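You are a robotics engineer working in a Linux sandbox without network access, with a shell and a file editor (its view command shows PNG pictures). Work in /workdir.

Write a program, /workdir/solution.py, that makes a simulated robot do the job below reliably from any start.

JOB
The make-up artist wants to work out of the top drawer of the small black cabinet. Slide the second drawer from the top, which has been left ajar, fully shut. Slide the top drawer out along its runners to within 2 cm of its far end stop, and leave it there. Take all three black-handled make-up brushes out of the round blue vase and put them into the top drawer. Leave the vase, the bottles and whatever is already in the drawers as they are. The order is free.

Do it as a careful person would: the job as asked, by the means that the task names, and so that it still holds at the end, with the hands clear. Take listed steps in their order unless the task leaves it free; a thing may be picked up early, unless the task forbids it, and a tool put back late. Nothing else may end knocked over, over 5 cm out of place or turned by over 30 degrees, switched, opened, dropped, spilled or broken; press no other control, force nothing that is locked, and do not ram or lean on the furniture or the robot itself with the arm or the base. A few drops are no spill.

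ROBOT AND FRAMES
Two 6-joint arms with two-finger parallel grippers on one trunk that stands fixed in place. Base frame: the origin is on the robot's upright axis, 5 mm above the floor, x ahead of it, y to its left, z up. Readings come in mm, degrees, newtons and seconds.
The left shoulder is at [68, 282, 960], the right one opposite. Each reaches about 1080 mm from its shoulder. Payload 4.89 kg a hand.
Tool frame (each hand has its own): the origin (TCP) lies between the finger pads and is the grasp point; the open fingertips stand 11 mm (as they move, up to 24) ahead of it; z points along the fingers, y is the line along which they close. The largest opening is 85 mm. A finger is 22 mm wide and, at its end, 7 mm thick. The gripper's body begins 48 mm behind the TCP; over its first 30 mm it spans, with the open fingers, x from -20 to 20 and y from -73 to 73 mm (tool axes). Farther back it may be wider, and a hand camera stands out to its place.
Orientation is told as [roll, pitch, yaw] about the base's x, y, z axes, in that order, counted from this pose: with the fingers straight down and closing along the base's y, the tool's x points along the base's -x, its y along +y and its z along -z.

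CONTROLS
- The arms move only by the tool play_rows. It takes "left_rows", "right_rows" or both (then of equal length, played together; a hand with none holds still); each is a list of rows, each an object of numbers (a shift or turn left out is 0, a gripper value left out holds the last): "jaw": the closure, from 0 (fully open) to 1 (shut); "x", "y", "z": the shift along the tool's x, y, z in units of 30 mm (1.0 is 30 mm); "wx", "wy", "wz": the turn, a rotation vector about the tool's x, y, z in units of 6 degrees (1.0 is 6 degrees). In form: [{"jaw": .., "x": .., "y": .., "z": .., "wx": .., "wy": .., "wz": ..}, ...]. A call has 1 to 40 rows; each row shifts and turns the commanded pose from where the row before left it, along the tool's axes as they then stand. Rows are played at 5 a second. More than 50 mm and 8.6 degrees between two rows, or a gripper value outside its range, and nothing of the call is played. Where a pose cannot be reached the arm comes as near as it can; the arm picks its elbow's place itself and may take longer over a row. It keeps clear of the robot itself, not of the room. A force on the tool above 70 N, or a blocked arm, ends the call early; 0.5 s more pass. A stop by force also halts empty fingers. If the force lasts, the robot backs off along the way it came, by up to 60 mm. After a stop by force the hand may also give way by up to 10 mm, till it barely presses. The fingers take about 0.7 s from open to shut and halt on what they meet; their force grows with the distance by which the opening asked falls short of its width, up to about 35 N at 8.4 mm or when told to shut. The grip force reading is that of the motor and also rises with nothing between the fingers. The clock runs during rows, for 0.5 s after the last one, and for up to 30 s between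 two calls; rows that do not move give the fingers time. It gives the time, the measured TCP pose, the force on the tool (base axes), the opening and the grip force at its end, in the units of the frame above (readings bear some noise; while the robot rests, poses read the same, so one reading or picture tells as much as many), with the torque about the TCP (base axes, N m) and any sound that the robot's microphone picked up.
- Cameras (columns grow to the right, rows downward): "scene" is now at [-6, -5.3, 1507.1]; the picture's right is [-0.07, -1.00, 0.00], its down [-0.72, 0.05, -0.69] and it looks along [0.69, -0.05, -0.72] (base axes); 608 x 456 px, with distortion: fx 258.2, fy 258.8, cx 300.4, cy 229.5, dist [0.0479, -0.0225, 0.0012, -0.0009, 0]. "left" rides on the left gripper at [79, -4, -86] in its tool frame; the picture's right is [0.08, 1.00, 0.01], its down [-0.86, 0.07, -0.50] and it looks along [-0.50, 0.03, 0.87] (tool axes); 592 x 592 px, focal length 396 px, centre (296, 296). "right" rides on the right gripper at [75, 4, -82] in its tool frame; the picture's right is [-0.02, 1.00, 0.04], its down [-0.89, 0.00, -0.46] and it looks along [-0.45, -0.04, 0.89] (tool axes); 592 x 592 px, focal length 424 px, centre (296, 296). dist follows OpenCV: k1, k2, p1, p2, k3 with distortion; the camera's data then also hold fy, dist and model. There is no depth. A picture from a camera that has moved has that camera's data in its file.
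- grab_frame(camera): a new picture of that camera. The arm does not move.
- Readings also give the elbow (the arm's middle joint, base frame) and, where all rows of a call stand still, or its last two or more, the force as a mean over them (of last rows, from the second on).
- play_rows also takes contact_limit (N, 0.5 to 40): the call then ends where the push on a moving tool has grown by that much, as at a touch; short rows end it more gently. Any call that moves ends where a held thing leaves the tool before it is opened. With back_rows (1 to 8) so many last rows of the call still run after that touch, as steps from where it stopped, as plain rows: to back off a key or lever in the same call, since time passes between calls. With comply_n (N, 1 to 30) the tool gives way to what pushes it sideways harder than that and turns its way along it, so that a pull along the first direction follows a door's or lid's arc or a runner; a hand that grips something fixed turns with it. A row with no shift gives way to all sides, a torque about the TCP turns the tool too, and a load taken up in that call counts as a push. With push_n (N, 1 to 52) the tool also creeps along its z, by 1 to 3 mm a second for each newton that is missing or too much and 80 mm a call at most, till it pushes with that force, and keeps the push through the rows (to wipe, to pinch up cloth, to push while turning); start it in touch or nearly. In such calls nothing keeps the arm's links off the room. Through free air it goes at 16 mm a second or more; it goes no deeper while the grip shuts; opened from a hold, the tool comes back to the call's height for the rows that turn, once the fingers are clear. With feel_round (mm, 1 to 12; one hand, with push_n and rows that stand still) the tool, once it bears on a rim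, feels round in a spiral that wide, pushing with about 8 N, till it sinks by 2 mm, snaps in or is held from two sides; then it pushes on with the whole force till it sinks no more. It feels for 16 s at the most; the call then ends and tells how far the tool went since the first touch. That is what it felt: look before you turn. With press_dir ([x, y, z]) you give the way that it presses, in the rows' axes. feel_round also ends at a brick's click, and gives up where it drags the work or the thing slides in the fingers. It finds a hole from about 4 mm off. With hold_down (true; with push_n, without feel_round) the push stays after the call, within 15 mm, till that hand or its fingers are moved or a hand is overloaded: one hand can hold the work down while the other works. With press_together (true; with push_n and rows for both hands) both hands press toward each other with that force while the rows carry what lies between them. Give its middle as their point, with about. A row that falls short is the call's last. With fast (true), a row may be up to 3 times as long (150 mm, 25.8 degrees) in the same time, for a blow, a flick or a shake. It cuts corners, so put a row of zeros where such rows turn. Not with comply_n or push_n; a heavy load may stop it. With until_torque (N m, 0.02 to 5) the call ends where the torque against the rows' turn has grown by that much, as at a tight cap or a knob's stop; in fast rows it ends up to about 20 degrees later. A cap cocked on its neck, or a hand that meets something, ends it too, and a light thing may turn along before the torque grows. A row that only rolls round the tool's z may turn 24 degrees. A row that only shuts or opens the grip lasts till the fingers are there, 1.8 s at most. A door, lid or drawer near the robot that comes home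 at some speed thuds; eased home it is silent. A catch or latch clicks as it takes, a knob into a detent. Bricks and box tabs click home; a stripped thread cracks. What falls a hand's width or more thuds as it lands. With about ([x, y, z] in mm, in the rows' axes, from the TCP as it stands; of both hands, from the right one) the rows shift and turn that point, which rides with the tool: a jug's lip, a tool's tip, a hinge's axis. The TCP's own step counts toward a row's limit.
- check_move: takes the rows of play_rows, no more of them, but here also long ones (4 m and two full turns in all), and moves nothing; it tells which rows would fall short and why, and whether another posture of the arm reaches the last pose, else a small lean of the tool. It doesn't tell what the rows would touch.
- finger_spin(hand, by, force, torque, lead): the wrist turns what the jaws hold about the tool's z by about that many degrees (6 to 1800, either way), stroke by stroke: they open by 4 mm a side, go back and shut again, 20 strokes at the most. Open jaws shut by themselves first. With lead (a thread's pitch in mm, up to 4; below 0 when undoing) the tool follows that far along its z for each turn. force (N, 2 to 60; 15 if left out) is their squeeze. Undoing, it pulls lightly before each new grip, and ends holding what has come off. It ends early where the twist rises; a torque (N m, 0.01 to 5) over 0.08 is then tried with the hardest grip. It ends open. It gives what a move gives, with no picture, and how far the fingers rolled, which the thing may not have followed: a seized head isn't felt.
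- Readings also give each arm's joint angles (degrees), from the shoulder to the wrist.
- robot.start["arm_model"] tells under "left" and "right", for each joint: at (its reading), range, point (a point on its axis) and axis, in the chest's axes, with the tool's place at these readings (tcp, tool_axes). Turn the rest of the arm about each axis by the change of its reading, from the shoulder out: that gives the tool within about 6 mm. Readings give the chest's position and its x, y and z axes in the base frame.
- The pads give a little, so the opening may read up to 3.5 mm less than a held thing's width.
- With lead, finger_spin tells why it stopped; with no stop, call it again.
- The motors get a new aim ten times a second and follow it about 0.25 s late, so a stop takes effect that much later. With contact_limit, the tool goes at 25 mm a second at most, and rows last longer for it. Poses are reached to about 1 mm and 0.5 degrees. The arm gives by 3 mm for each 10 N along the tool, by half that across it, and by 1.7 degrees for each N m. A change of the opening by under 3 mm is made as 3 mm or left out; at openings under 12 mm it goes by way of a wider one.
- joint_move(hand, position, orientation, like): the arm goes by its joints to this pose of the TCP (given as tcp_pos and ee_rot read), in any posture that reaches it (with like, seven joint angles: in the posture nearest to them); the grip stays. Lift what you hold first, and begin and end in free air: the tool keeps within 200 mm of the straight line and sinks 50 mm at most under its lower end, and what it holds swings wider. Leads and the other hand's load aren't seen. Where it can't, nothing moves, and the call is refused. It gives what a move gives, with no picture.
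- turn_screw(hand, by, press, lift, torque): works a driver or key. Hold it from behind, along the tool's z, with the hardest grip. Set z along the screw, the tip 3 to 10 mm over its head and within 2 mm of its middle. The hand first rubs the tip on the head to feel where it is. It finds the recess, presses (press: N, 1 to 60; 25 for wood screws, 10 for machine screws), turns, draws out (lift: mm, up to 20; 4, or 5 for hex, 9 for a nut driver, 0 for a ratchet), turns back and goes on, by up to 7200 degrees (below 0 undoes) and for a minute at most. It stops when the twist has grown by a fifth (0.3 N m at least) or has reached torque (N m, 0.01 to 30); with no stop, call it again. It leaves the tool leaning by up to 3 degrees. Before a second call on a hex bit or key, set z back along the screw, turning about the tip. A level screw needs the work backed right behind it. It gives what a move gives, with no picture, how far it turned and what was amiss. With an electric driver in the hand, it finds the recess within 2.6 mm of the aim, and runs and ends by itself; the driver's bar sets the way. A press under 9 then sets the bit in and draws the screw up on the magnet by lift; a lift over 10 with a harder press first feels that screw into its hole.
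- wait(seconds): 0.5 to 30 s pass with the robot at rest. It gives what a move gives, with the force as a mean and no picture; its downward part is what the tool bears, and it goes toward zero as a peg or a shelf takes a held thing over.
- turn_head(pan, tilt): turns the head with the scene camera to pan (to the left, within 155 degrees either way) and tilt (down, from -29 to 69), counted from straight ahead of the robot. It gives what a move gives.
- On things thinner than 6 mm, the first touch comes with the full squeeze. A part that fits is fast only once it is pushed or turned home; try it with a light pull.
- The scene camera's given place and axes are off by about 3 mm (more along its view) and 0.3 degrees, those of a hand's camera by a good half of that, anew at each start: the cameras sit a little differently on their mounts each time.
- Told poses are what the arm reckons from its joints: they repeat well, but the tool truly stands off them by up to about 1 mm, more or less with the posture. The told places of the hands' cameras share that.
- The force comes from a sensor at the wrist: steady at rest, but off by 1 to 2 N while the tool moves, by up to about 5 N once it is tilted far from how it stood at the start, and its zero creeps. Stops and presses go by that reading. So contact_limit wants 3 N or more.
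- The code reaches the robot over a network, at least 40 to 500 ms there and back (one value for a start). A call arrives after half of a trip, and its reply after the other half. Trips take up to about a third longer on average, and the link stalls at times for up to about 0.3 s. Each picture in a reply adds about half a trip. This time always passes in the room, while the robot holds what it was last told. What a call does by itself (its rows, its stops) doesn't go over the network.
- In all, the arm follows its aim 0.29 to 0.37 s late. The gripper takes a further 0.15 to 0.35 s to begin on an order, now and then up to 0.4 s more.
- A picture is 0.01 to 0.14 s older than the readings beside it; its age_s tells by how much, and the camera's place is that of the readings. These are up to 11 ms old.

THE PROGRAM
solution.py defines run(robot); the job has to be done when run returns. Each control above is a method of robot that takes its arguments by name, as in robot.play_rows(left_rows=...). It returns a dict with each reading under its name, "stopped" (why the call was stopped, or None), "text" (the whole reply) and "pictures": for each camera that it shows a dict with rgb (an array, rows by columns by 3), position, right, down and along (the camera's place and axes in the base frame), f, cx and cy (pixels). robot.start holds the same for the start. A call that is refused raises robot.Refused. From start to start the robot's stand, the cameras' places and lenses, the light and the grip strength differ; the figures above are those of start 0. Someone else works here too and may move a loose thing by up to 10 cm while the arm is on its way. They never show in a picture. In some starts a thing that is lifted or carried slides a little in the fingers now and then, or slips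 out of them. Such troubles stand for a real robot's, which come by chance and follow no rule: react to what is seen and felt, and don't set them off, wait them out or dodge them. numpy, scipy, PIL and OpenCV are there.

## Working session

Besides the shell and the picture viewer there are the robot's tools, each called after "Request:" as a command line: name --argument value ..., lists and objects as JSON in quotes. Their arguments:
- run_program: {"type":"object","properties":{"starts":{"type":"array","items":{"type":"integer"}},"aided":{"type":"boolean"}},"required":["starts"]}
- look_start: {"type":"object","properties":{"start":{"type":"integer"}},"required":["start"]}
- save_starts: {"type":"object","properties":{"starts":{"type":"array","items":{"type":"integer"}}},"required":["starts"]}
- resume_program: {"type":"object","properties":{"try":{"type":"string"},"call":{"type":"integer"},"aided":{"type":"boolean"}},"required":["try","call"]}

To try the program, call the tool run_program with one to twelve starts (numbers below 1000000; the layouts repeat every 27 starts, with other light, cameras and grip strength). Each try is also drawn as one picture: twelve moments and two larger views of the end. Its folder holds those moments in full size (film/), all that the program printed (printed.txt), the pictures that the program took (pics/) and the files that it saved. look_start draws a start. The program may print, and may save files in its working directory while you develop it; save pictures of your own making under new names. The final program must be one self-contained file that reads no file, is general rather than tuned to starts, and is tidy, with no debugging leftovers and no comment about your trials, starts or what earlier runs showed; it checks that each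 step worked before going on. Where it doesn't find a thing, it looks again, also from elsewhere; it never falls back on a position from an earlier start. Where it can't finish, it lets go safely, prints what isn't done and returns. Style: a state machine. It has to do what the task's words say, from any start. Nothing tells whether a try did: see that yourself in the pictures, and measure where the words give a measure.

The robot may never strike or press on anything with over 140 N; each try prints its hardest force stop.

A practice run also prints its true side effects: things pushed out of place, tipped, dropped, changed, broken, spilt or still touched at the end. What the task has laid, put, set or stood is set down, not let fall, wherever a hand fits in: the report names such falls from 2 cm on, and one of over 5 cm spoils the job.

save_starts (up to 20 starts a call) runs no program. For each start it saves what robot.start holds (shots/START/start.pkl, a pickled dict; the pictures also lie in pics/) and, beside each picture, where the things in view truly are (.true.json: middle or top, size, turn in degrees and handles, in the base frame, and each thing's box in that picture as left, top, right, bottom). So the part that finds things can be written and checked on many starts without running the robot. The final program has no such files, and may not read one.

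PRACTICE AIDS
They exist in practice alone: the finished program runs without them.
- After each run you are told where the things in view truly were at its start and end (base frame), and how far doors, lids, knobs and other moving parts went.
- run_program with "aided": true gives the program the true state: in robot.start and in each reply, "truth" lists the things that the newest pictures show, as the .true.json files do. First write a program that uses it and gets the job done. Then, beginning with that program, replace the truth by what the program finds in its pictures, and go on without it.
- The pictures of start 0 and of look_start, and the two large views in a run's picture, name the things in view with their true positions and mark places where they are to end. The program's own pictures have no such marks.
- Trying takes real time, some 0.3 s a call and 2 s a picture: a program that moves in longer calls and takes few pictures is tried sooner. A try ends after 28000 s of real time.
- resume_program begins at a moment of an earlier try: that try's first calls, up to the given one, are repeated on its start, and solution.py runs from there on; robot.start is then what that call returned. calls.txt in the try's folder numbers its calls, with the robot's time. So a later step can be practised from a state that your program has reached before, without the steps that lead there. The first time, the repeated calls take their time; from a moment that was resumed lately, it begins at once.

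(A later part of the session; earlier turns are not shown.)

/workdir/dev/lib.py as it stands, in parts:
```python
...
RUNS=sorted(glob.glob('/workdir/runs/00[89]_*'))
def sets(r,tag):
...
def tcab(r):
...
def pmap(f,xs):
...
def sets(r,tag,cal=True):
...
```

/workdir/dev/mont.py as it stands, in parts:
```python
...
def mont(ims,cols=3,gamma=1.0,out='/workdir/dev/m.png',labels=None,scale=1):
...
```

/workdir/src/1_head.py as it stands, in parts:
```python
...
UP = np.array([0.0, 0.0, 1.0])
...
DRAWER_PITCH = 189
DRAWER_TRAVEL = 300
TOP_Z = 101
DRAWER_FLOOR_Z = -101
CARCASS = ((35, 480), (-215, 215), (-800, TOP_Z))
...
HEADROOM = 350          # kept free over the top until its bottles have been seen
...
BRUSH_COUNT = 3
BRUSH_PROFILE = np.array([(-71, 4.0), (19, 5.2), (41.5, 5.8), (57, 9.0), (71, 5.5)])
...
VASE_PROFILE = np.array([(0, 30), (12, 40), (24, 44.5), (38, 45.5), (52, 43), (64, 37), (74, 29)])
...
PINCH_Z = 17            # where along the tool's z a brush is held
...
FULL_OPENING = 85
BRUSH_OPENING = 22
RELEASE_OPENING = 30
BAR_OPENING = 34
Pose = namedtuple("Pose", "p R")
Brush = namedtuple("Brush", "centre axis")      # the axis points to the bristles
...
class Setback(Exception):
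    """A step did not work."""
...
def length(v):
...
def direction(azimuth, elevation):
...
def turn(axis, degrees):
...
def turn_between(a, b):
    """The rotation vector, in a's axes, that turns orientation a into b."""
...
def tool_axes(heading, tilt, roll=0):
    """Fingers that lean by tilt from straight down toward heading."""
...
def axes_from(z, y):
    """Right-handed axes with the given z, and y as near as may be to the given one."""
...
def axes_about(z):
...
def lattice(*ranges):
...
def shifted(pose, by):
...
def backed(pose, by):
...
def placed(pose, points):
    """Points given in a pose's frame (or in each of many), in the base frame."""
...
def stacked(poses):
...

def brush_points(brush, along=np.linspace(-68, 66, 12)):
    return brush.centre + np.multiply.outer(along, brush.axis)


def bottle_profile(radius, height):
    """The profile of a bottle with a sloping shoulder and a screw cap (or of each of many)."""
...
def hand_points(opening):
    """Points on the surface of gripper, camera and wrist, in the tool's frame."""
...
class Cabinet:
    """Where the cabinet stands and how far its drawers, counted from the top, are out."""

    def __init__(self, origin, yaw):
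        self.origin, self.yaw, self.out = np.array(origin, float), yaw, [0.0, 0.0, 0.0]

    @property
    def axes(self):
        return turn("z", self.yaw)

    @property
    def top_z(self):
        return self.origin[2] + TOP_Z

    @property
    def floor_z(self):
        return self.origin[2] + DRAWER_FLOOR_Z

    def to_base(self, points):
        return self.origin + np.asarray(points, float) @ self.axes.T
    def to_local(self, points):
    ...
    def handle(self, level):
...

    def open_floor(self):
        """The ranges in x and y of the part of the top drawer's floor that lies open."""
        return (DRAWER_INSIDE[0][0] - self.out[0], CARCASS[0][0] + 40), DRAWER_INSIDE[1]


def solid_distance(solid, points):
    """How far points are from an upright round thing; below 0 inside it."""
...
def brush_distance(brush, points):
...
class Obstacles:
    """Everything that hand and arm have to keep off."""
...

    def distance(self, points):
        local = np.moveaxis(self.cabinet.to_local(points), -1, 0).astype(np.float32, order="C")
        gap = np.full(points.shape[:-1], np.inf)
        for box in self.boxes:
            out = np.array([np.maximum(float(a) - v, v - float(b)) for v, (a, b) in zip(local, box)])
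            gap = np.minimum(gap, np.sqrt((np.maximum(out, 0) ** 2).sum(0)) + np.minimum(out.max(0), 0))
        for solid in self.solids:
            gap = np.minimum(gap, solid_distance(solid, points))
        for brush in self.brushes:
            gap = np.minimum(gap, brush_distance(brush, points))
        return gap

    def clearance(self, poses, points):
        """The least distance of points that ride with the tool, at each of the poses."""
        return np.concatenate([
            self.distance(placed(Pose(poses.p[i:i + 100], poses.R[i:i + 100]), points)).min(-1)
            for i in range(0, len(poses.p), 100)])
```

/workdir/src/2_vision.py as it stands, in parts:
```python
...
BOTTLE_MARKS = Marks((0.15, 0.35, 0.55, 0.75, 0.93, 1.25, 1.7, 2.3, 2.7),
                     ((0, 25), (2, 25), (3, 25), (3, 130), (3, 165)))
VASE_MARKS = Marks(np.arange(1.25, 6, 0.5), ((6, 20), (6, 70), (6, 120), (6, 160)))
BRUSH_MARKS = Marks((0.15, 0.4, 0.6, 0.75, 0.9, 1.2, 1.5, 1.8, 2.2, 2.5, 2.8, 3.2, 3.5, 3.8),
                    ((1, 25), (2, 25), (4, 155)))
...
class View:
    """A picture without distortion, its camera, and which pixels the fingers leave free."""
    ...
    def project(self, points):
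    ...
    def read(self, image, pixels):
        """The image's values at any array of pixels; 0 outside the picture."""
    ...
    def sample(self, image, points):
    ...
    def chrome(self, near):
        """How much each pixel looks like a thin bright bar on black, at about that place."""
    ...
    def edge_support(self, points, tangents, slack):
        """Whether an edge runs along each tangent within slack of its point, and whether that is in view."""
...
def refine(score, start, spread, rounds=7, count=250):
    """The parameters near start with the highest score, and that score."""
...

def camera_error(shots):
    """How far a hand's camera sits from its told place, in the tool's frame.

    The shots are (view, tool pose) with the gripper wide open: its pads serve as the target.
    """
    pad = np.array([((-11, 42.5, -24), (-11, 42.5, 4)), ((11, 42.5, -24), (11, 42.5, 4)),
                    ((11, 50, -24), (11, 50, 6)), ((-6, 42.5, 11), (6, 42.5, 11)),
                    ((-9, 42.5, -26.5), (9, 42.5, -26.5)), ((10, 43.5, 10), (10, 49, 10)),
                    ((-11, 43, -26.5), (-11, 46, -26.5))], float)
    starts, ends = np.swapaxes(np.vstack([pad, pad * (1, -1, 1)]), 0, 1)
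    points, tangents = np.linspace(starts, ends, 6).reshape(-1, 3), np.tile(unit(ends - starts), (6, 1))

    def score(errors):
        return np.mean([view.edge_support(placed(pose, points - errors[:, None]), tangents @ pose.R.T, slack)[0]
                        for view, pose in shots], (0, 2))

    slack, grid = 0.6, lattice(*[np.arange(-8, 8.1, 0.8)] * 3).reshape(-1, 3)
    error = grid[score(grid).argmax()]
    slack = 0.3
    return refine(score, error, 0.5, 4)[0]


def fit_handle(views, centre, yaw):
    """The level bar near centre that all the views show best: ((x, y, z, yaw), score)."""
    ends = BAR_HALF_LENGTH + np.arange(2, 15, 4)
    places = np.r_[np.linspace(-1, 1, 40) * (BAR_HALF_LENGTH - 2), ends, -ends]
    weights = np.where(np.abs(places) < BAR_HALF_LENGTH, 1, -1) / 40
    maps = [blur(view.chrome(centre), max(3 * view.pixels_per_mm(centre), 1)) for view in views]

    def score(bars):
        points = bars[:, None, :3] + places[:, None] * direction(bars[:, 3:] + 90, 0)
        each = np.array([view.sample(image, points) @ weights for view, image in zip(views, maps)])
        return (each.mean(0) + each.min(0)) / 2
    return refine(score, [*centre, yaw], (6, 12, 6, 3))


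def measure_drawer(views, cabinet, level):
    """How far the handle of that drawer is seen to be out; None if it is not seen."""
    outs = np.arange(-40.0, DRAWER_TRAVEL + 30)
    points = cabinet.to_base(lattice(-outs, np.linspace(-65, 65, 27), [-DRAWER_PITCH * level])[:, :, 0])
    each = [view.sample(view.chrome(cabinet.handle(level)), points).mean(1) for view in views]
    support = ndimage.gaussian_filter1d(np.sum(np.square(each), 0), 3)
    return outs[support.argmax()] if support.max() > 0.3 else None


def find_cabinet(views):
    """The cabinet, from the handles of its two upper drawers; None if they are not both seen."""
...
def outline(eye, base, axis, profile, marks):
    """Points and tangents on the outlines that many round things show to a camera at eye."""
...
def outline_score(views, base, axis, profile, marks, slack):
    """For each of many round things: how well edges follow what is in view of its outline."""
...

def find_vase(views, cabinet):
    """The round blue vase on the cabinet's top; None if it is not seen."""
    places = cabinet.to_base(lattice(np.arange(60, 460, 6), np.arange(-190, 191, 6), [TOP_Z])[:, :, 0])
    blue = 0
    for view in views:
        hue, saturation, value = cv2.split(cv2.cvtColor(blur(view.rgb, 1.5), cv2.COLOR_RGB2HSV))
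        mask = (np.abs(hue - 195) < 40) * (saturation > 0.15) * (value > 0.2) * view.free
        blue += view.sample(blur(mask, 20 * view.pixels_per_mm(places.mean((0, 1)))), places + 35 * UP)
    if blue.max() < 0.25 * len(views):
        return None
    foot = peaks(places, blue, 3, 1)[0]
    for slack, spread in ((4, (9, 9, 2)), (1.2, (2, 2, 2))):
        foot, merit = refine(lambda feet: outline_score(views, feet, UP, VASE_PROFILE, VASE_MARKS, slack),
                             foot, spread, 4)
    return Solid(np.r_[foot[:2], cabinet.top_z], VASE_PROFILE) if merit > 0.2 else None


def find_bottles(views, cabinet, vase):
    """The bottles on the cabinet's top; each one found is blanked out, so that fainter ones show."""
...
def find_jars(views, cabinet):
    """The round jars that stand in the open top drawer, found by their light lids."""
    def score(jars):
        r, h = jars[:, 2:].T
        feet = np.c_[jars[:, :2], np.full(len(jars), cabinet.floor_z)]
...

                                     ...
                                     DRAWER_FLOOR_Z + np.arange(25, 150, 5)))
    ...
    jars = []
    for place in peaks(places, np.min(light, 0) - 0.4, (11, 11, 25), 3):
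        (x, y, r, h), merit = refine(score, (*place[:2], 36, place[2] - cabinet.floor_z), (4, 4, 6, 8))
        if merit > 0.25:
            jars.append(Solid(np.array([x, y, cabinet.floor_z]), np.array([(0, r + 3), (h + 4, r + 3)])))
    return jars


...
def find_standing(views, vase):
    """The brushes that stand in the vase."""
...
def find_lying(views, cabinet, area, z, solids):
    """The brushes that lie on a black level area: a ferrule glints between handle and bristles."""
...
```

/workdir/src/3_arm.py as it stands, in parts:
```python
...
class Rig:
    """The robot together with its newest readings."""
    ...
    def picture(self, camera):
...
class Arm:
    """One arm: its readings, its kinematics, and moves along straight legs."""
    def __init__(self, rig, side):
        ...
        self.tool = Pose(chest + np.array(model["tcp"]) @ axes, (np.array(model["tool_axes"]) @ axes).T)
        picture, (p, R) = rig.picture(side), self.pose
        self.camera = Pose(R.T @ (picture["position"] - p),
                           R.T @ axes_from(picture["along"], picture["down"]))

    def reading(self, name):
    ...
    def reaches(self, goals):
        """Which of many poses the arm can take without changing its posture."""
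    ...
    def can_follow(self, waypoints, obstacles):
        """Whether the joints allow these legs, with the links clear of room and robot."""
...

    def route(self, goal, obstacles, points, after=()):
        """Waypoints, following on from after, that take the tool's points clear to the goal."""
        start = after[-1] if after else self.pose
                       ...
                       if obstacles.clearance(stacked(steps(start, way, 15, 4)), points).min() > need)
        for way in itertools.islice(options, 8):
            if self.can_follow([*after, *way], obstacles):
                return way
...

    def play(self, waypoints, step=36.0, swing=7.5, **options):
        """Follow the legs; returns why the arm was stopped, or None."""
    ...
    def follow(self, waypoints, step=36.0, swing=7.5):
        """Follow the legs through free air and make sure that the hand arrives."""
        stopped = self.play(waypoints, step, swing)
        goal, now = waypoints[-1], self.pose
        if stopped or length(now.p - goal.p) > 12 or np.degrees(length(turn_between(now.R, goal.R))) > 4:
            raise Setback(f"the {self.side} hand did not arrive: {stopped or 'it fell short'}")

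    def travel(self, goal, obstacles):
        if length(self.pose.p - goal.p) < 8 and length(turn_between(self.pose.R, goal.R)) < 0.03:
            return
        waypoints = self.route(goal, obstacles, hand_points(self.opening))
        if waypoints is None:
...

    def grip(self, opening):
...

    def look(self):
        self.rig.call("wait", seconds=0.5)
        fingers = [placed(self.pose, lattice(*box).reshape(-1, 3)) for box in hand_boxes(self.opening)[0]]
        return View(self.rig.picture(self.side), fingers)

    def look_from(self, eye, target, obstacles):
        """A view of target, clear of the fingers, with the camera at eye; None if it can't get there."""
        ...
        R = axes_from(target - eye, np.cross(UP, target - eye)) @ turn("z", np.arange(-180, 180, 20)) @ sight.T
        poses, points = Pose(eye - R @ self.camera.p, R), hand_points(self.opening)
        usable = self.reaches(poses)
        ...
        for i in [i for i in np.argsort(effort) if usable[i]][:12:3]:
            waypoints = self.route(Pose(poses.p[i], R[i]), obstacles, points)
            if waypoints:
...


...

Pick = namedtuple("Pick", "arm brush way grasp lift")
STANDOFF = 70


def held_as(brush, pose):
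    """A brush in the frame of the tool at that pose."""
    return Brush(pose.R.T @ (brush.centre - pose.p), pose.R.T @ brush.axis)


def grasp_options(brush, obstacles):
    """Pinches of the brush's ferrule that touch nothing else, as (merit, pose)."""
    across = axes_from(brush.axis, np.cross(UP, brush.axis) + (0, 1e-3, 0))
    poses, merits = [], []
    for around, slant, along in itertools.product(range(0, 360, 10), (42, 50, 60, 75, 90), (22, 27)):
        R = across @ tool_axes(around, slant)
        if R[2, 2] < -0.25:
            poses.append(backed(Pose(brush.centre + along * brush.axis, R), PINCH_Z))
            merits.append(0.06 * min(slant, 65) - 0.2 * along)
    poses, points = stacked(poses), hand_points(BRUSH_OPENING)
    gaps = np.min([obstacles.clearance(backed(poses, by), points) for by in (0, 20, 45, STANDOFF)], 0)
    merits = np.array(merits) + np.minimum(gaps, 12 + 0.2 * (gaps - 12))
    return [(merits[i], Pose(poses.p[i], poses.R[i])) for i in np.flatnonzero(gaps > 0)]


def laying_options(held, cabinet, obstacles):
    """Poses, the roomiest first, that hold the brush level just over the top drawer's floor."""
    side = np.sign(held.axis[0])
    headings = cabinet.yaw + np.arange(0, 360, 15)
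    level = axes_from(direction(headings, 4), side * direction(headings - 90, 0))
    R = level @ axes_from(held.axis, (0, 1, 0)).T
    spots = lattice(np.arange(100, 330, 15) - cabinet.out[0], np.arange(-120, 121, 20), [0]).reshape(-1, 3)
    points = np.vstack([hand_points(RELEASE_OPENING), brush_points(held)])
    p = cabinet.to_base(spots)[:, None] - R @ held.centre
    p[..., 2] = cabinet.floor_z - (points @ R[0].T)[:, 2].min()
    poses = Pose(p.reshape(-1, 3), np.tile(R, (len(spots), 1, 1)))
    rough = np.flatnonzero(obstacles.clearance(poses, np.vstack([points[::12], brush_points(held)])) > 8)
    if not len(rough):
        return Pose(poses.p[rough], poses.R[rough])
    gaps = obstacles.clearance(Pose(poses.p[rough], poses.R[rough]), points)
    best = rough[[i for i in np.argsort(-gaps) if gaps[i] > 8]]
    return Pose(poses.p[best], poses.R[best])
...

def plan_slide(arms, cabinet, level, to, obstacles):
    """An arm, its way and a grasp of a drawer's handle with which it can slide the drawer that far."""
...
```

Request:
resume_program --try "009_start31" --call 176 --aided true

```text
start 31: the program ran to its end; ended at 198 s after 19 calls; force stops 0; side effects: none; picture: runs/010_start31/film.png
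truly, at the start (base frame, mm): black cabinet second drawer middle [685.0, 215.0, 520.0], slid to 137.7 (shut 0.0, open 300.0); black cabinet top drawer middle [822.0, 231.0, 709.0], slid to 0.0 (shut 0.0, open 300.0); make-up brush middle [754.0, 87.0, 934.0], turned -164.0 degrees; make-up brush middle [789.0, 102.0, 934.0], turned 53.0 degrees; make-up brush middle [790.0, 68.0, 934.0], turned -38.0 degrees; smoothing lotion bottle middle [730.0, 285.0, 964.0], turned 68.0 degrees; mousse bottle middle [715.0, 37.0, 918.0], turned -35.0 degrees; scalp tonic bottle middle [797.0, 203.0, 933.0], turned -23.0 degrees; hair rinse bottle middle [950.0, 316.0, 996.0], turned 124.0 degrees; texture lotion bottle middle [877.0, 158.0, 980.0], turned -21.0 degrees; globe vase middle [776.0, 85.0, 896.0], turned -6.0 degrees; gloss serum bottle middle [932.0, 207.0, 956.0], turned 31.0 degrees; volume lotion bottle middle [866.0, 75.0, 985.0], turned -3.0 degrees
truly, at the end (base frame, mm): black cabinet second drawer middle [822.0, 231.0, 520.0], slid to 0.0 (shut 0.0, open 300.0); black cabinet top drawer middle [524.0, 195.0, 709.0], slid to 300.0 (shut 0.0, open 300.0); make-up brush middle [754.0, 86.0, 934.0], turned -164.0 degrees; inside of the black cabinet top drawer top [591.0, 203.0, 656.0], turned 7.0 degrees; make-up brush middle [789.0, 102.0, 934.0], turned 54.0 degrees; make-up brush middle [563.0, 141.0, 663.0], turned 81.0 degrees; smoothing lotion bottle middle [730.0, 285.0, 964.0], turned 68.0 degrees; scalp tonic bottle middle [797.0, 203.0, 933.0], turned -23.0 degrees; mousse bottle middle [715.0, 37.0, 918.0], turned -35.0 degrees; globe vase middle [776.0, 84.0, 896.0], turned -6.0 degrees; texture lotion bottle middle [877.0, 158.0, 980.0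], turned -21.0 degrees; volume lotion bottle middle [866.0, 75.0, 985.0], turned -3.0 degrees; gloss serum bottle middle [932.0, 207.0, 956.0], turned 31.0 degrees; hair rinse bottle middle [950.0, 316.0, 996.0], turned 124.0 degrees; tea tree lotion bottle middle [936.0, 94.0, 935.0], turned 27.0 degrees; hair primer bottle middle [990.0, 134.0, 935.0], turned 45.0 degrees
truly, parts that move: black cabinet second drawer slides from 0 (shut) to 300 (open) mm: 137.7 at the start, -0 to 138.5 on the way, 0 at the end; black cabinet top drawer slides from 0 (shut) to 300 (open) mm: 0 at the start, 0 to 300 on the way, 300 at the end; black cabinet third drawer slides from 0 (shut) to 300 (open) mm: 0 at the start, 0 to 0 on the way, 0 at the end
```

```bash
cd /workdir && cut -c1-700 runs/010_start31/printed.txt | head -30
```

```text
[ 48.5  58.3  19.3  77.4 134.1 -76.4] [[-170.0, 170.0], [-95.0, 112.0], [2.0, 164.0], [-66.0, 273.0], [-170.0, 170.0], [-175.0, 175.0]] [ 644.4  189.6 1093.7]
22 right hand would fall short: row 16, 17, 18, 19, 20, 21, 22 (row 16: the arm would meet the robot's body; short by 2.0 mm and 3.0 degrees; no clear posture reaches the last pose from here; it does with the tool turned by [10.0, 11.0, 2.0] degrees about the base axes)
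22 every row is in reach
right head -38 tilt 56 36 22 True False
right head -36 tilt 48 6 3 True False
right head -28 tilt 57 36 22 True True
False dict_values([10, 7])
                                                                                                                                                                                                                                                                                                                                                                                                                                                                                                                                                                                                                                                                                                                            
```

```bash
cd /workdir/dev; export OMP_NUM_THREADS=1 OPENBLAS_NUM_THREADS=1
cat > t_near.py <<'E'
from lib import *
def chk(V,base,axis,prof,marks,reach=2):
    off=lattice(*[np.linspace(-reach,reach,5)]*3).reshape(-1,3)
    seen=np.mean([v.sample(v.free,outline(v.eye,base[None],axis,prof,marks)[0]) for v in V])
    return outline_score(V,base+off,axis,prof,marks,0.7).max(),seen
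def one(r):
    o=[r[-7:]];c=tcab(r)
    for d in sets(r,'near')+sets(r,'vase')[:1]:
        V=d['V'];T=d['T'];o.append('|')
        items=[('V',np.array(T['globe vase']['centre'])-37*UP,UP,VASE_PROFILE,VASE_MARKS)]
        if 'brush' in d:items.append(('B',*d['brush'],BRUSH_PROFILE,BRUSH_MARKS))
        items+=[(n[:2],np.r_[t['centre'][:2],c.top_z],UP,bottle_profile(t['size'][0]/2,t['size'][2]-1),BOTTLE_MARKS) for n,t in T.items() if n[:3] in('mou','vol','sca','tex')]
        for n,b,a,p,m in items:
            s,seen=chk(V,b,a,p,m)
            if seen>.5:o.append('%s%d/%d'%(n,100*s,100*max(chk(V,b+20*direction(z,0),a,p,m)[0] for z in(0,90,180,270))))
    c.out[0]=300
    for k in('drawer',):
        v=sets(r,k)[0]['V'][:1];o.append(str(measure_drawer(v,c,0)))
    return ' '.join(o)
print('\n'.join(pmap(one,RUNS)))
E
python t_near.py
cat > v.py <<'E'
from lib import *
ims=[]
for r in RUNS:
    c=tcab(r);c.out[0]=300;v=sets(r,'drawer')[0]['V'][0]
    if r[-2:] in('32','39'):continue
    u=v.project(c.handle(0));a=(v.rgb*255).astype('u1').copy();m=np.dstack([v.chrome(c.handle(0))*255]*3).astype('u1')
    ims.append(np.vstack([cv2.getRectSubPix(x,(140,50),(float(u[0]),float(u[1]))) for x in(a,m)]))
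mont(ims,4,0.7,scale=2)
E
python v.py
```

```text
_start9 | V54/50 B38/26 mo35/32 sc24/25 te23/19 | V49/18 B26/12 mo39/14 sc30/31 vo30/14 | V58/21 B38/12 mo53/26 sc46/30 | V41/10 mo45/6 sc57/10 te31/7 vo40/11 305.0
start27 | V54/37 B32/18 mo41/27 sc27/29 | V59/14 B28/13 mo50/18 sc45/34 vo30/19 | V68/32 B37/15 mo41/20 sc33/31 | V41/8 mo48/9 sc58/8 vo42/7 te32/10 302.0
start28 | V52/34 B43/45 mo44/29 sc19/24 | V60/22 B45/20 mo53/18 sc31/27 | V38/18 B54/51 mo51/37 te33/26 | V42/9 mo54/6 vo42/13 sc49/9 te33/14 299.0
start29 | V48/18 B38/22 mo51/25 sc21/22 te35/21 | V51/51 B29/11 mo35/27 sc16/20 | V70/16 B36/16 mo45/21 sc40/27 | V42/8 mo45/8 sc56/7 vo42/8 te34/7 301.0
start30 | V54/34 B38/22 mo51/38 sc23/24 te22/18 | V63/37 B30/16 mo20/13 sc20/17 te18/21 | V59/17 B46/23 mo35/24 sc27/20 | V41/10 mo48/6 sc52/5 te34/8 vo37/6 296.0
start31 | V57/37 B42/32 mo49/23 sc17/20 | V44/10 mo46/5 sc55/6 te31/14 vo43/9 304.0
start32 | V57/23 B31/24 mo43/26 sc22/17 te21/18 | V61/47 B29/12 mo38/20 sc19/17 | V43/22 B43/48 mo38/24 sc55/20 | V43/11 mo54/10 sc50/8 te36/8 vo40/5 -5.0
start33 | V59/28 B36/24 mo40/21 sc28/25 te28/13 | V67/17 B46/23 mo50/15 sc18/24 te24/30 | V69/15 B42/22 mo42/14 sc45/32 | V45/10 mo52/5 vo44/7 sc55/5 te42/7 None
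start34 | V56/30 B37/23 mo36/34 te23/25 sc31/18 | V52/10 B38/21 mo45/36 | V58/26 B39/20 mo48/20 te22/22 sc37/29 | V38/8 mo51/6 vo42/9 te37/6 sc59/7 297.0
start35 | V53/22 B39/25 mo29/28 sc14/23 te28/20 | V60/22 B44/20 mo47/14 sc18/19 te23/28 | V65/21 B48/22 mo44/16 te13/16 | V41/9 mo47/7 sc42/8 te44/10 vo45/11 297.0
start37 | V48/17 B30/20 sc22/15 mo46/28 te16/23 | V59/33 B44/23 sc0/15 mo29/22 vo44/15 | V58/24 B46/26 sc30/18 mo46/38 | V40/9 sc50/7 mo44/7 vo43/10 te36/8 300.0
start38 | V64/40 B31/26 mo31/27 sc28/20 | V67/48 B39/36 mo38/22 te40/23 sc23/27 | V66/24 B55/22 mo47/30 te24/16 sc32/35 | V46/9 mo51/9 vo40/13 te41/8 sc56/8 302.0
start39 | V50/35 B34/19 mo42/16 sc38/23 vo19/17 | V53/40 B40/25 mo33/15 sc41/25 | V60/13 B49/20 mo52/31 | V44/6 mo51/5 sc48/6 vo39/8 te35/11 -5.0
```

View /workdir/dev/m.png

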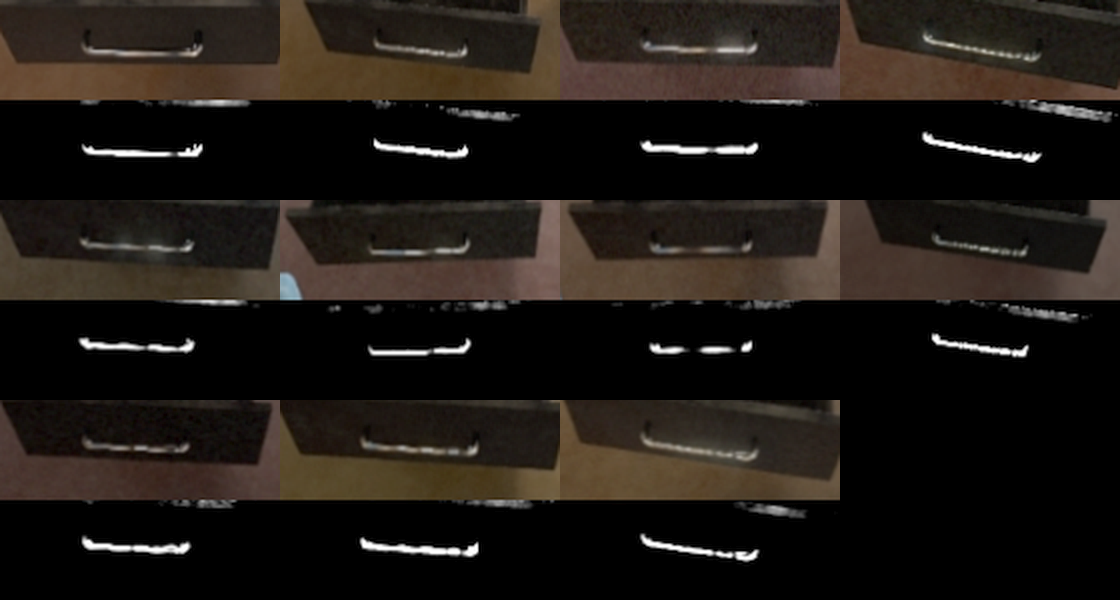

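```bash
cd /workdir && python - <<'E'
s=open('src/1_head.py').read()
s=s.replace('''            gap = np.minimum(gap, solid_distance(solid, points))
''','''            x, y, z = self.cabinet.to_local(solid.foot).tolist()
            near = ((local[0] - x) ** 2 + (local[1] - y) ** 2 < 120 ** 2) & (local[2] < z + solid.profile[-1, 0] + 70)
            gap[near] = np.minimum(gap[near], solid_distance(solid, points[near]))
''').replace("        gap = np.full(points.shape[:-1], np.inf)\n        for box","        gap = np.full(points.shape[:-1], 70.0)\n        for box")
s=s.replace('''    def distance(self, points):
''','''    def distance(self, points):
        """How far the points are from the nearest obstacle, up to 70 mm."""
''')
s=s[:s.index("    def clearance")]+'''    def clearance(self, poses, points, above=-np.inf):
        """The least distance of points that ride with the tool, at each of the poses.

        Points under the height `above` count as lying at it, which leaves the ground there out.
        """
        parts = (placed(Pose(poses.p[i:i + 100], poses.R[i:i + 100]), points) for i in range(0, len(poses.p), 100))
        return np.hstack([[]] + [self.distance(np.maximum(part, (-np.inf, -np.inf, above))).min(-1) for part in parts])


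'''
s=s.replace('''def brush_points(''','''def chosen(poses, which):
    return Pose(poses.p[which], poses.R[which])


def alike(a, b, mm, degrees):
    return length(a.p - b.p) < mm and np.degrees(length(turn_between(a.R, b.R))) < degrees


def brush_points(''')
s=s.replace('''    def open_floor''','''    def ground_under(self, point):
        """The height of what lies under a point: the cabinet's top or the top drawer's floor."""
        return self.top_z if point[2] > self.top_z else self.floor_z

    def open_floor''')
open('src/1_head.py','w').write(s)

s=open('src/2_vision.py').read()
s=s.replace('''def measure_drawer(views, cabinet, level):
    """How far the handle of that drawer is seen to be out; None if it is not seen."""
    outs = np.arange(-40.0, DRAWER_TRAVEL + 30)
''','''def measure_drawer(views, cabinet, level, span=(-40, DRAWER_TRAVEL + 30)):
    """How far, within span, the handle of that drawer is seen to be out; None if it is not seen."""
    outs = np.arange(*span, dtype=float)
''').replace("if support.max() > 0.3 else None","if support.max() > 0.12 else None")
s=s.replace('''def find_vase(''','''def is_gone(views, base, axis, profile, marks, least):
    """Whether the views take in a round thing's place and do not show it there."""
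    seen = np.mean([view.sample(view.free, outline(view.eye, base[None], axis, profile, marks)[0]) for view in views])
    nearby = base + lattice(*[np.linspace(-2, 2, 5)] * 3).reshape(-1, 3)
    return seen > 0.5 and outline_score(views, nearby, axis, profile, marks, 0.7).max() < least


def find_vase(''')
s=s.replace("np.min(light, 0) - 0.4, (11, 11, 25), 3)","np.sort(light, 0)[-2] - 0.4, (11, 11, 25), 4)").replace("        if merit > 0.25:\n            jars","        if merit > 0.42 and all(length(jar.foot[:2] - (x, y)) > r for jar in jars):\n            jars")
open('src/2_vision.py','w').write(s)

s=open('src/3_arm.py').read()
s=s.replace('''        picture, (p, R) = rig.picture(side), self.pose
        self.camera = Pose(R.T @ (picture["position"] - p),
                           R.T @ axes_from(picture["along"], picture["down"]))
''','''        self.camera = self.camera_error = None
        self.load = None        # the brush between the fingers, in the tool's frame
''')
s=s.replace('''    @property
    def rest(self):''','''    @property
    def points(self):
        return np.vstack([hand_points(self.opening)] + ([brush_points(self.load)] if self.load else []))

    @property
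    def rest(self):''')
s=s.replace('''    def route(self, goal, obstacles, points, after=()):
        """Waypoints, following on from after, that take the tool's points clear to the goal."""''','''    def route(self, goal, obstacles, points, after=(), then=()):
        """Waypoints that take the tool's points clear to the goal, between the legs `after` and `then`."""''').replace("self.can_follow([*after, *way], obstacles)","self.can_follow([*after, *way, *then], obstacles)").replace("islice(options, 8)","islice(options, 6)")
s=s.replace('''        goal, now = waypoints[-1], self.pose
        if stopped or length(now.p - goal.p) > 12 or np.degrees(length(turn_between(now.R, goal.R))) > 4:''','''        if stopped or not alike(self.pose, waypoints[-1], 12, 4):''')
s=s.replace("        if length(self.pose.p - goal.p) < 8 and length(turn_between(self.pose.R, goal.R)) < 0.03:","        if alike(self.pose, goal, 8, 2):").replace("self.route(goal, obstacles, hand_points(self.opening))","self.route(goal, obstacles, self.points)")
s=s.replace('''    def travel(''','''    def feel(self, goal, limit, step=6.0):
        """Go straight toward the goal until something is touched; returns how far short the hand stopped."""
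        return length(self.pose.p - goal.p) if self.play([goal], step, contact_limit=limit) else 0

    def travel(''')
s=s.replace('''    def look(self):''','''    def calibrate(self):
        """Learn where the camera sits on the wide open hand."""
        picture, (p, R) = self.rig.picture(self.side), self.pose
        self.camera = Pose(R.T @ (picture["position"] - p), R.T @ axes_from(picture["along"], picture["down"]))
        self.camera_error = camera_error(View(picture), self.pose)

    def look(self):''')
s=s.replace('''        return View(self.rig.picture(self.side), fingers)
''','''        picture = self.rig.picture(self.side)
        return View({**picture, "position": picture["position"] + self.pose.R @ self.camera_error}, fingers)
''').replace("Pose(eye - R @ self.camera.p, R), hand_points(self.opening)","Pose(eye - R @ self.camera.p, R), self.points").replace("self.route(Pose(poses.p[i], R[i]),","self.route(chosen(poses, i),")
a=s.index("Pick = namedtuple");b=s.index("def plan_slide")
s=s[:a]+'''Pick = namedtuple("Pick", "arm brush way grasp lift")
STANDOFF = 70           # the straight run up to a brush
DESCENT = 130           # the straight way down into the drawer


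def held_as(brush, pose):
    """A brush in the frame of the tool at that pose."""
    return Brush(pose.R.T @ (brush.centre - pose.p), pose.R.T @ brush.axis)


def lift_of(brush):
    """The shift that frees a brush: along itself if it leans far over in the vase, else upward."""
    return 95 * (brush.axis if 0.5 < brush.axis[2] < 0.96 else UP)


def grasp_options(brush, obstacles):
    """Pinches of the brush's ferrule that touch nothing else, as (merit, pose)."""
    across, options = axes_about(brush.axis), []
    depth = PINCH_Z if brush.axis[2] > 0.5 else PINCH_Z + 2
    for around, slant, along in itertools.product(range(0, 360, 10), (42, 50, 60, 75, 90), (22, 27)):
        R = across @ tool_axes(around, slant)
        if R[2, 2] < -0.25:
            options.append((0.08 * min(slant, 65) - 0.2 * along,
                            backed(Pose(brush.centre + along * brush.axis, R), depth)))
    if brush.axis[2] <= 0.5:
        options += [(merit, Pose(p, R @ turn("z", 180))) for merit, (p, R) in options]
    poses, points = stacked([pose for _, pose in options]), hand_points(BRUSH_OPENING)
    ground = obstacles.cabinet.ground_under(brush.centre)
    sweep = [backed(poses, by) for by in (0, 20, 45, STANDOFF)] + [shifted(poses, 0.3 * lift_of(brush))]
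    gaps = np.min([obstacles.clearance(stage, points, ground + 20) for stage in sweep], 0)
    gaps[placed(poses, points)[..., 2].min(1) < ground] = 0
    return [(merit + min(gap, 12 + 0.2 * (gap - 12)), pose) for (merit, pose), gap in zip(options, gaps) if gap > 0]


def laying_options(arm, held, obstacles, lying):
    """Poses within reach, the roomiest first, that rest the held brush on the top drawer's floor."""
    cabinet, points = obstacles.cabinet, np.vstack([hand_points(RELEASE_OPENING), brush_points(held)])
    headings, slopes = lattice(cabinet.yaw + np.arange(0, 360, 15), (4, 12)).reshape(-1, 2).T
    level = axes_from(direction(headings, slopes), np.sign(held.axis[0]) * direction(headings - 90, 0))
    R = level @ axes_from(held.axis, (0, 1, 0)).T
    spots = lattice(np.arange(100, 330, 15) - cabinet.out[0], np.arange(-120, 121, 20), [0]).reshape(-1, 3)
    p = cabinet.to_base(spots)[:, None] - R @ held.centre
    p[..., 2] = cabinet.floor_z - (R[:, 2] @ points.T).min(1)
    poses = Pose(p.reshape(-1, 3), np.tile(R, (len(spots), 1, 1)))
    merits, sparse = -np.tile(slopes, len(spots)), np.vstack([points[::12], brush_points(held)])
    low = placed(poses, np.vstack([points[points[:, 2] > 15], brush_points(held)]))
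    for brush in lying:
        merits += np.minimum(brush_distance(brush, low).min(1), 14)
    kept = np.arange(len(merits))
    for sample, count in ((sparse, 800), (points, None)):
        gaps = obstacles.clearance(chosen(poses, kept), sample)
        kept = kept[[i for i in np.argsort(-merits[kept] - np.minimum(gaps, 24 + 0.1 * gaps)) if gaps[i] > 8]]
        if count and len(kept):
            kept = kept[arm.reaches(chosen(poses, kept))][:count]
    return [chosen(poses, i) for i in kept]


def plan_carry(arm, held, obstacles, lying, after=()):
    """A way for the held brush to above a free place in the top drawer, and the pose down there."""
    points, tried = np.vstack([hand_points(10), brush_points(held)]), []
    start = after[-1] if after else arm.pose
    for down in laying_options(arm, held, obstacles, lying):
        if len(tried) < 8 and alike(start, down, np.inf, 150) and not any(alike(down, t, 70, 20) for t in tried):
            way = arm.route(shifted(down, DESCENT * UP), obstacles, points, after, [down])
            if way:
                return way, down
            tried.append(down)
    return None


def plan_pick(arms, brushes, obstacles_without, lying, failed):
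    """The roomiest grasp, unlike the failed picks, that one of the arms can see through to the drawer."""
    options = [(merit, brush, pose) for brush in brushes
               for merit, pose in grasp_options(brush, obstacles_without(brush))]
    if not options:
        raise Setback("there is no room for the fingers at any brush")
    poses = stacked([pose for _, _, pose in options])
    ranked = [(options[i][0] - 2 * rank, arm, *options[i][1:]) for rank, arm in enumerate(arms)
              for i in np.flatnonzero(arm.reaches(poses) & arm.reaches(shifted(poses, 130 * UP)))]
    tried = [(pick.arm, pick.grasp) for pick in failed]
    for _, arm, brush, grasp in sorted(ranked, key=lambda option: -option[0]):
        if len(tried) > 60 or any(arm is other and alike(grasp, pose, 14, 13) for other, pose in tried):
            continue
        tried.append((arm, grasp))
        lift = shifted(grasp, lift_of(brush))
        way = arm.route(backed(grasp, STANDOFF), obstacles_without(None), hand_points(BRUSH_OPENING),
                        then=[grasp, lift])
        if way and plan_carry(arm, held_as(brush, grasp), obstacles_without(brush), lying, [*way, grasp, lift]):
            return Pick(arm, brush, way, grasp, lift)
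    raise Setback("no arm can take a brush to the drawer")


'''+s[b:]+"\n\n"
open('src/3_arm.py','w').write(s)

s=open('src/2_vision.py').read()
a=s.index("def camera_error");b=s.index("    pad = np.array")
s=s[:a]+'''def camera_error(view, pose):
    """How far a hand's camera sits from its told place, judged by the edges of the wide open pads."""
'''+s[b:]
a=s.index("    def score(errors)");b=s.index("def fit_handle")
s=s[:a]+'''    def score(errors, slack=0.3):
        return view.edge_support(placed(pose, points - errors[:, None]), tangents @ pose.R.T, slack)[0].mean(1)

    grid = lattice(*[np.arange(-8, 8.1, 0.8)] * 3).reshape(-1, 3)
    error, merit = refine(score, grid[score(grid, 0.6).argmax()], 0.5, 4)
    return error if merit > 0.25 else np.zeros(3)


'''+s[b:]
open('src/2_vision.py','w').write(s)
E
cat > src/4_job.py <<'E'
# ------------------------------------------------------------------- the job

# Places to look from, as (azimuth in the cabinet's frame, elevation, distance); later ones are spares.
HANDLE_VIEWS = ((175, 58, 280), (135, 22, 250), (150, 35, 280), (215, 30, 280))
AJAR_VIEWS = ((175, 62, 280), (150, 55, 330), (200, 55, 330))
TOP_VIEWS = ((150, 40, 450), (195, 30, 450), (230, 45, 450), (262, 30, 450), (180, 50, 480), (215, 30, 480))
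VASE_VIEWS = ((140, 55, 310), (180, 55, 290), (220, 62, 290), (265, 52, 290), (240, 40, 300), (165, 40, 320))
DRAWER_VIEWS = ((135, 70, 400), (190, 82, 400), (255, 68, 400), (285, 75, 450), (160, 70, 450), (220, 65, 450))

# state: (the state to resume at after a setback, how many setbacks it may have, where to go after that)
RECOVERY = {
    "locate": ("locate", 4, "park"),
    "shut_second": ("shut_second", 3, "open_top"),
    "open_top": ("open_top", 3, "park"),
    "survey_drawer": ("survey_drawer", 3, "put_back"),
    "survey_top": ("survey_top", 3, "check_top"),
    "survey_vase": ("survey_top", 5, "check_top"),
    "search": ("survey_drawer", 2, "check_top"),
    "pick": ("survey_vase", 8, "check_top"),
    "lay": ("survey_drawer", 6, "put_back"),
    "put_back": ("put_back", 1, "park"),
    "check_top": ("open_top", 2, "park"),
    "park": ("park", 1, None),
}


class Job:
    """A state machine: each state is a method that returns the next state or raises Setback."""

    def __init__(self, robot):
        self.rig = Rig(robot)
        self.left, self.right = Arm(self.rig, "left"), Arm(self.rig, "right")
        self.state, self.setbacks = "locate", Counter()
        self.cabinet = self.vase = self.last_pick = self.seen_open = None
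        self.bottles, self.jars, self.waiting, self.laid, self.failed_picks = [], [], [], [], []
        self.second_shut = self.top_open = False

    def run(self):
        while self.state:
            try:
                self.state = getattr(self, self.state)()
            except Setback as setback:
                print(f"{self.state}: {setback}")
                again, allowed, instead = RECOVERY[self.state]
                self.setbacks[self.state] += 1
                self.state = again if self.setbacks[self.state] <= allowed else instead
        missing = BRUSH_COUNT - len(self.laid)
        undone = [text for done, text in ((self.second_shut, "the second drawer is not shut"),
                                          (self.top_open, "the top drawer is not fully open"),
                                          (not missing, f"{missing} of the brushes not seen in the top drawer"))
                  if not done]
        print("Not done: " + "; ".join(undone) if undone else "Done.")

    # What several states need

    def obstacles(self, without=None):
        unseen = [] if self.vase else [(*CARCASS[:2], (TOP_Z, TOP_Z + HEADROOM))]
        solids = self.bottles + self.jars + ([self.vase] if self.vase else [])
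        return Obstacles(self.cabinet, solids, [brush for brush in self.waiting if brush is not without], unseen)

    def rest(self, but=None):
        for arm in (self.left, self.right):
            if arm is not but:
                arm.travel(arm.rest, self.cabinet and self.obstacles())

    def holder(self):
        """The arm that still has a brush between its fingers, if any."""
        for arm in (self.left, self.right):
            if arm.load and arm.opening < 4:
                print(f"a brush has slipped out of the {arm.side} hand")
                arm.load = None
        return next((arm for arm in (self.left, self.right) if arm.load), None)

    def look(self, first, target, viewpoints, count):
        """Views of the target; after a setback from other places, and by the other arm if need be."""
        swerve, views = (0, 14, -14, 25)[self.setbacks.total() % 4], []
        for arm in (first, self.left if first is self.right else self.right):
            self.rest(but=arm)
            if arm is not self.holder() and arm.opening < FULL_OPENING - 5:
                room = self.obstacles().clearance(stacked([arm.pose]), hand_points(FULL_OPENING))[0]
                if room < 10:
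                    self.rest()
                arm.grip(FULL_OPENING)
            for azimuth, elevation, distance in viewpoints:
                eye = target + distance * direction(self.cabinet.yaw + azimuth + swerve, elevation)
                view = arm.look_from(eye, target, self.obstacles()) if len(views) < count else None
                views += [view] if view else []
            if len(views) > count // 2:
                return views
        raise Setback("the cameras cannot get into place")

    def slide(self, level, to):
        """Take a drawer by its handle and slide it to the stop expected at `to`; returns how far it went."""
        cabinet = self.cabinet
        arm, way, grasp = plan_slide((self.left, self.right), cabinet, level, to, self.obstacles())
        self.rest(but=arm)
        arm.grip(BAR_OPENING)
        arm.follow(way)
        sense, expected, gone = (1 if to else -1), abs(to - cabinet.out[level]), 0
        heading = -sense * cabinet.axes[:, 0]
        try:
            if arm.feel(grasp, 8, 10) > 6:
                raise Setback("the fingers met something on the way to the handle")
            arm.grip(0)
            start = arm.pose
            for limit in (20, 30, 40, 40):
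                if not 5 < arm.opening < 16:
                    raise Setback("the handle is not between the fingers")
                goal = shifted(arm.pose, (expected + 25 - gone) * heading)
                stopped = arm.play([goal], 10, contact_limit=limit, comply_n=7)
                gone = (arm.pose.p - start.p) @ heading
                expected = max(expected, gone)
                if stopped and gone > expected - 10 and arm.opening > 5:
                    return gone
            raise Setback("the drawer did not reach its stop")
        finally:
            cabinet.out[level] += sense * gone
            arm.grip(BAR_OPENING)
            clear = backed(arm.pose, 25)
            arm.follow([clear, shifted(clear, 40 * UP - (5 if to else 50) * cabinet.axes[:, 0])])

    def set_down(self, arm, down):
        """Lower the held brush until it is borne, and only then let go and rise."""
        above = arm.pose
        try:
            for limit in (4, 7):
                short = arm.feel(shifted(down, -12 * UP), limit)
                if 0 < short < 28:
                    arm.follow([shifted(arm.pose, 1.5 * UP)])
                    arm.grip(RELEASE_OPENING)
                    arm.load = None
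                    return
            raise Setback("the brush met no ground where it was to lie")
        finally:
            arm.follow([Pose(np.r_[arm.pose.p[:2], above.p[2]], arm.pose.R)], 15)

    def moved(self, views, solids, least):
        return any(is_gone(views, solid.foot, UP, solid.profile,
                           *((VASE_MARKS, 0.28) if solid is self.vase else (BOTTLE_MARKS, least)))
                   for solid in solids)

    # The states

    def locate(self):
        """Find the cabinet with all three cameras, then measure its top handle from near by."""
        self.rest()
        aim = np.array([640.0, (80, -60, 220, 20, 140)[self.setbacks["locate"]], 680.0])
        self.rig.call("turn_head", pan=float(np.degrees(np.arctan2(aim[1], aim[0]))), tilt=50)
        views = [View(self.rig.picture("scene"))]
        for arm, eye in ((self.left, (330.0, 300.0, 1180.0)), (self.right, (300.0, -200.0, 980.0))):
            arm.calibrate()
            views.append(arm.look_from(np.array(eye), aim, None))
        self.cabinet = cabinet = find_cabinet([view for view in views if view]) if any(views[1:]) else None
        if not cabinet:
            raise Setback("the cabinet's handles are not seen")
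        views = self.look(self.left, cabinet.origin, HANDLE_VIEWS, 2)
        bar, merit = fit_handle(views, cabinet.origin, cabinet.yaw)
        if merit < 0.5:
            raise Setback("the top handle is not where it seemed to be")
        cabinet.origin, cabinet.yaw = bar[:3], bar[3]
        return "shut_second"

    def shut_second(self):
        cabinet = self.cabinet
        out = measure_drawer(self.look(self.left, cabinet.handle(1), AJAR_VIEWS, 1), cabinet, 1)
        if out is None:
            raise Setback("the second drawer's handle is not seen")
        cabinet.out[1] = out
        beyond = self.slide(1, 0) - out
        if beyond > 8:          # the top drawer, which gave the origin, is itself out by that much
            cabinet.origin, cabinet.out[0] = cabinet.to_base((beyond, 0, 0)), beyond
        cabinet.out[1] = 0
        views = self.look(self.left, cabinet.to_base((0, 0, -DRAWER_PITCH)), ((170, 50, 380), *AJAR_VIEWS), 1)
        second, third = (measure_drawer(views, cabinet, level, (-25, 25)) for level in (1, 2))
        if second is None or second - (third or 0) > 5:
            raise Setback("the second drawer's handle is not in line with the others")
        self.second_shut = True
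        return "open_top"

    def open_top(self):
        cabinet, self.top_open = self.cabinet, False
        if self.setbacks["open_top"] or self.setbacks["check_top"]:
            out = self.top_from_above()
            if out is None:
                raise Setback("the top drawer's handle is not seen")
            cabinet.out[0] = np.clip(out + DRAWER_TRAVEL - (self.seen_open or DRAWER_TRAVEL), 0, DRAWER_TRAVEL)
        self.slide(0, DRAWER_TRAVEL)
        out = self.top_from_above()
        if out is None or abs(out - cabinet.out[0]) > 15:
            raise Setback("the top drawer is not seen where the hand left it")
        self.seen_open, self.top_open = out, True
        return "park" if self.setbacks["check_top"] else "survey_drawer"

    def top_from_above(self):
        """How far the head's camera sees the top drawer out."""
        self.rest()
        views, near = [View(self.rig.picture("scene"))], self.cabinet.out[0] + np.array([-30, 30])
        out = measure_drawer(views, self.cabinet, 0, near)
        return measure_drawer(views, self.cabinet, 0) if out is None else out

    def survey_drawer(self):
        """See what stands and lies in the top drawer."""
        cabinet = self.cabinet
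        views = self.look(self.right, cabinet.to_base((-110, 0, -70)), DRAWER_VIEWS, 3)
        self.jars = find_jars(views, cabinet) or self.jars
        self.laid = find_lying(views, cabinet, cabinet.open_floor(), DRAWER_FLOOR_Z, self.jars)
        return "lay" if self.holder() else "survey_vase" if self.vase else "survey_top"

    def survey_top(self):
        """Find the vase and the bottles round it."""
        self.vase = None
        views = self.look(self.right, self.cabinet.to_base((150, -60, TOP_Z + 100)), TOP_VIEWS, 4)
        vase = find_vase(views, self.cabinet)
        if not vase:
            raise Setback("the vase is not seen")
        self.bottles = find_bottles(views, self.cabinet, vase)
        self.vase, self.waiting = vase, find_standing(views, vase)
        return self.survey_vase(views)

    def survey_vase(self, far_views=None):
        """Measure the brushes in the vase from near by."""
        views = self.look(self.right, self.vase.foot + 95 * UP, VASE_VIEWS, 4)
        neighbours = [bottle for bottle in self.bottles if length(bottle.foot - self.vase.foot) < 110]
        if self.moved(views, [self.vase] + neighbours, 0.18):
            raise Setback("things on the top are not where they were seen")
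        if far_views:
            self.bottles = find_bottles(far_views + views, self.cabinet, self.vase)
        self.waiting = find_standing(views, self.vase)
        return "pick" if self.waiting else "check_top" if len(self.laid) == BRUSH_COUNT else "search"

    def search(self):
        """Look for a brush that has fallen onto the cabinet's top."""
        middle = self.cabinet.to_base((150, -60, TOP_Z))
        views = self.look(self.right, middle, [(a, e + 8, d + 120) for a, e, d in VASE_VIEWS], 4)
        self.waiting = find_lying(views, self.cabinet, CARCASS[:2], TOP_Z, [self.vase] + self.bottles)
        if not self.waiting:
            raise Setback("a brush is neither in the vase, nor in the drawer, nor on the top")
        return "pick"

    def pick(self):
        """Pinch a brush by its ferrule and lift it clear."""
        pick = plan_pick((self.right, self.left), self.waiting, self.obstacles, self.laid, self.failed_picks)
        arm, brush, way, grasp, lift = pick
        self.failed_picks.append(pick)
        self.rest(but=arm)
        arm.grip(BRUSH_OPENING)
        arm.follow(way)
        arm.follow(way[-1:])
        views, hand = [arm.look()], placed(grasp, arm.points)
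        close = [solid for solid in [self.vase] + self.bottles if solid_distance(solid, hand).min() < 30]
        if is_gone(views, *brush, BRUSH_PROFILE, BRUSH_MARKS, 0.18) or self.moved(views, close, 0.14):
            raise Setback("the brush or a thing beside it is not where it was seen")
        blocked = arm.feel(grasp, 5, 8) > 4
        if not blocked:
            arm.grip(0)
        if not 8 < arm.opening < 14:
            arm.grip(BRUSH_OPENING)
            arm.follow(way[-1:], 12)
            raise Setback("the way to the brush is blocked" if blocked else "the fingers missed the ferrule")
        arm.load, self.last_pick, self.failed_picks = held_as(brush, grasp), pick, []
        self.waiting = [other for other in self.waiting if other is not brush]
        arm.play([lift], 12)
        return "lay"

    def lay(self):
        """Carry the brush into the top drawer and set it down on the floor there."""
        self.rig.call("wait", seconds=0.5)
        arm = self.holder()
        if not arm:
            raise Setback("there is no brush in the hand")
        self.rest(but=arm)
        plan = plan_carry(arm, arm.load, self.obstacles(), self.laid)
        if not plan:
            raise Setback("there is no clear way into the drawer")
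        way, down = plan
        arm.follow(way, 25, 6)
        self.set_down(arm, down)
        return "survey_drawer"

    def put_back(self):
        """Return a brush that cannot be laid to where it was taken from."""
        arm = self.holder()
        if arm:
            arm.travel(self.last_pick.lift, self.obstacles())
            self.set_down(arm, self.last_pick.grasp)
        return "check_top"

    def check_top(self):
        out = self.top_from_above()
        self.top_open = out is not None and out > self.seen_open - 10
        if not self.top_open:
            raise Setback("the top drawer is no longer seen at its stop")
        return "park"

    def park(self):
        self.rest()


def run(robot):
    Job(robot).run()
E
cat > dev/trace.py <<'E'


def _trace():
    import time
    np.set_printoptions(precision=1,suppress=True,linewidth=200)
    def wrap(n):
        f=getattr(Job,n)
        def g(s,*a):
            t=time.process_time()
            try: return f(s,*a)
            finally:
                c=s.cabinet;o=[n,s.rig.readings['time_s'],'cpu%.0f'%(time.process_time()-t)]
                if c and n in('locate','shut_second','open_top'):o+=[c.origin,round(c.yaw,1),np.array(c.out),s.seen_open]
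                if n=='locate':o+=[s.left.camera_error,s.right.camera_error]
                if n=='survey_top':o+=[s.vase and s.vase.foot]+[np.r_[b.foot[:2],b.profile[-1,0]].astype(int) for b in s.bottles]
                if n in('survey_vase','search'):o+=[b.centre for b in s.waiting]
                if n=='survey_drawer':o+=[j.foot for j in s.jars]+['laid']+[b.centre for b in s.laid]
                if n=='pick' and s.last_pick:
                    p=s.last_pick;z=p.grasp.R[:,2];o+=[p.arm.side,p.brush.centre,'head %.0f tilt %.0f'%(np.degrees(np.arctan2(z[1],z[0])),np.degrees(np.arccos(-z[2]))),'gap',s.obstacles().clearance(stacked([p.grasp]),hand_points(22)),p.arm.opening]
                print('>',*o)
        setattr(Job,n,g)
    for n in RECOVERY:wrap(n)
    c0=Rig.call
    def call(s,n,**k):
        r=c0(s,n,**k)
        if r.get('stopped'):
            a='left' if 'left_rows' in k else 'right'
            print('   stop',r['time_s'],k.get('contact_limit'),r[a+'_tcp_pos'],r[a+'_force'],r[a+'_opening'],'' if 'as much as was asked' in r['stopped'] else r['stopped'][:200])
        for key in r:
            if 'sound' in key or 'hear' in key:print('   SOUND',r['time_s'],r[key])
        return r
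    Rig.call=call
    f0=Arm.feel
    def feel(s,*a):
        x=f0(s,*a)
        if x:print('   short',round(x,1))
        return x
    Arm.feel=feel
    r0=Job.run
    def run(s):
        r0(s);print(' '*3000)
    Job.run=run
_trace()
E
cat > build.sh <<'E'
cd /workdir; cat src/1_head.py src/2_vision.py src/3_arm.py src/4_job.py $1 > solution.py; python -c "import solution"
E
sh build.sh dev/trace.py; wc -l solution.py
```

```text
1256 solution.py
```

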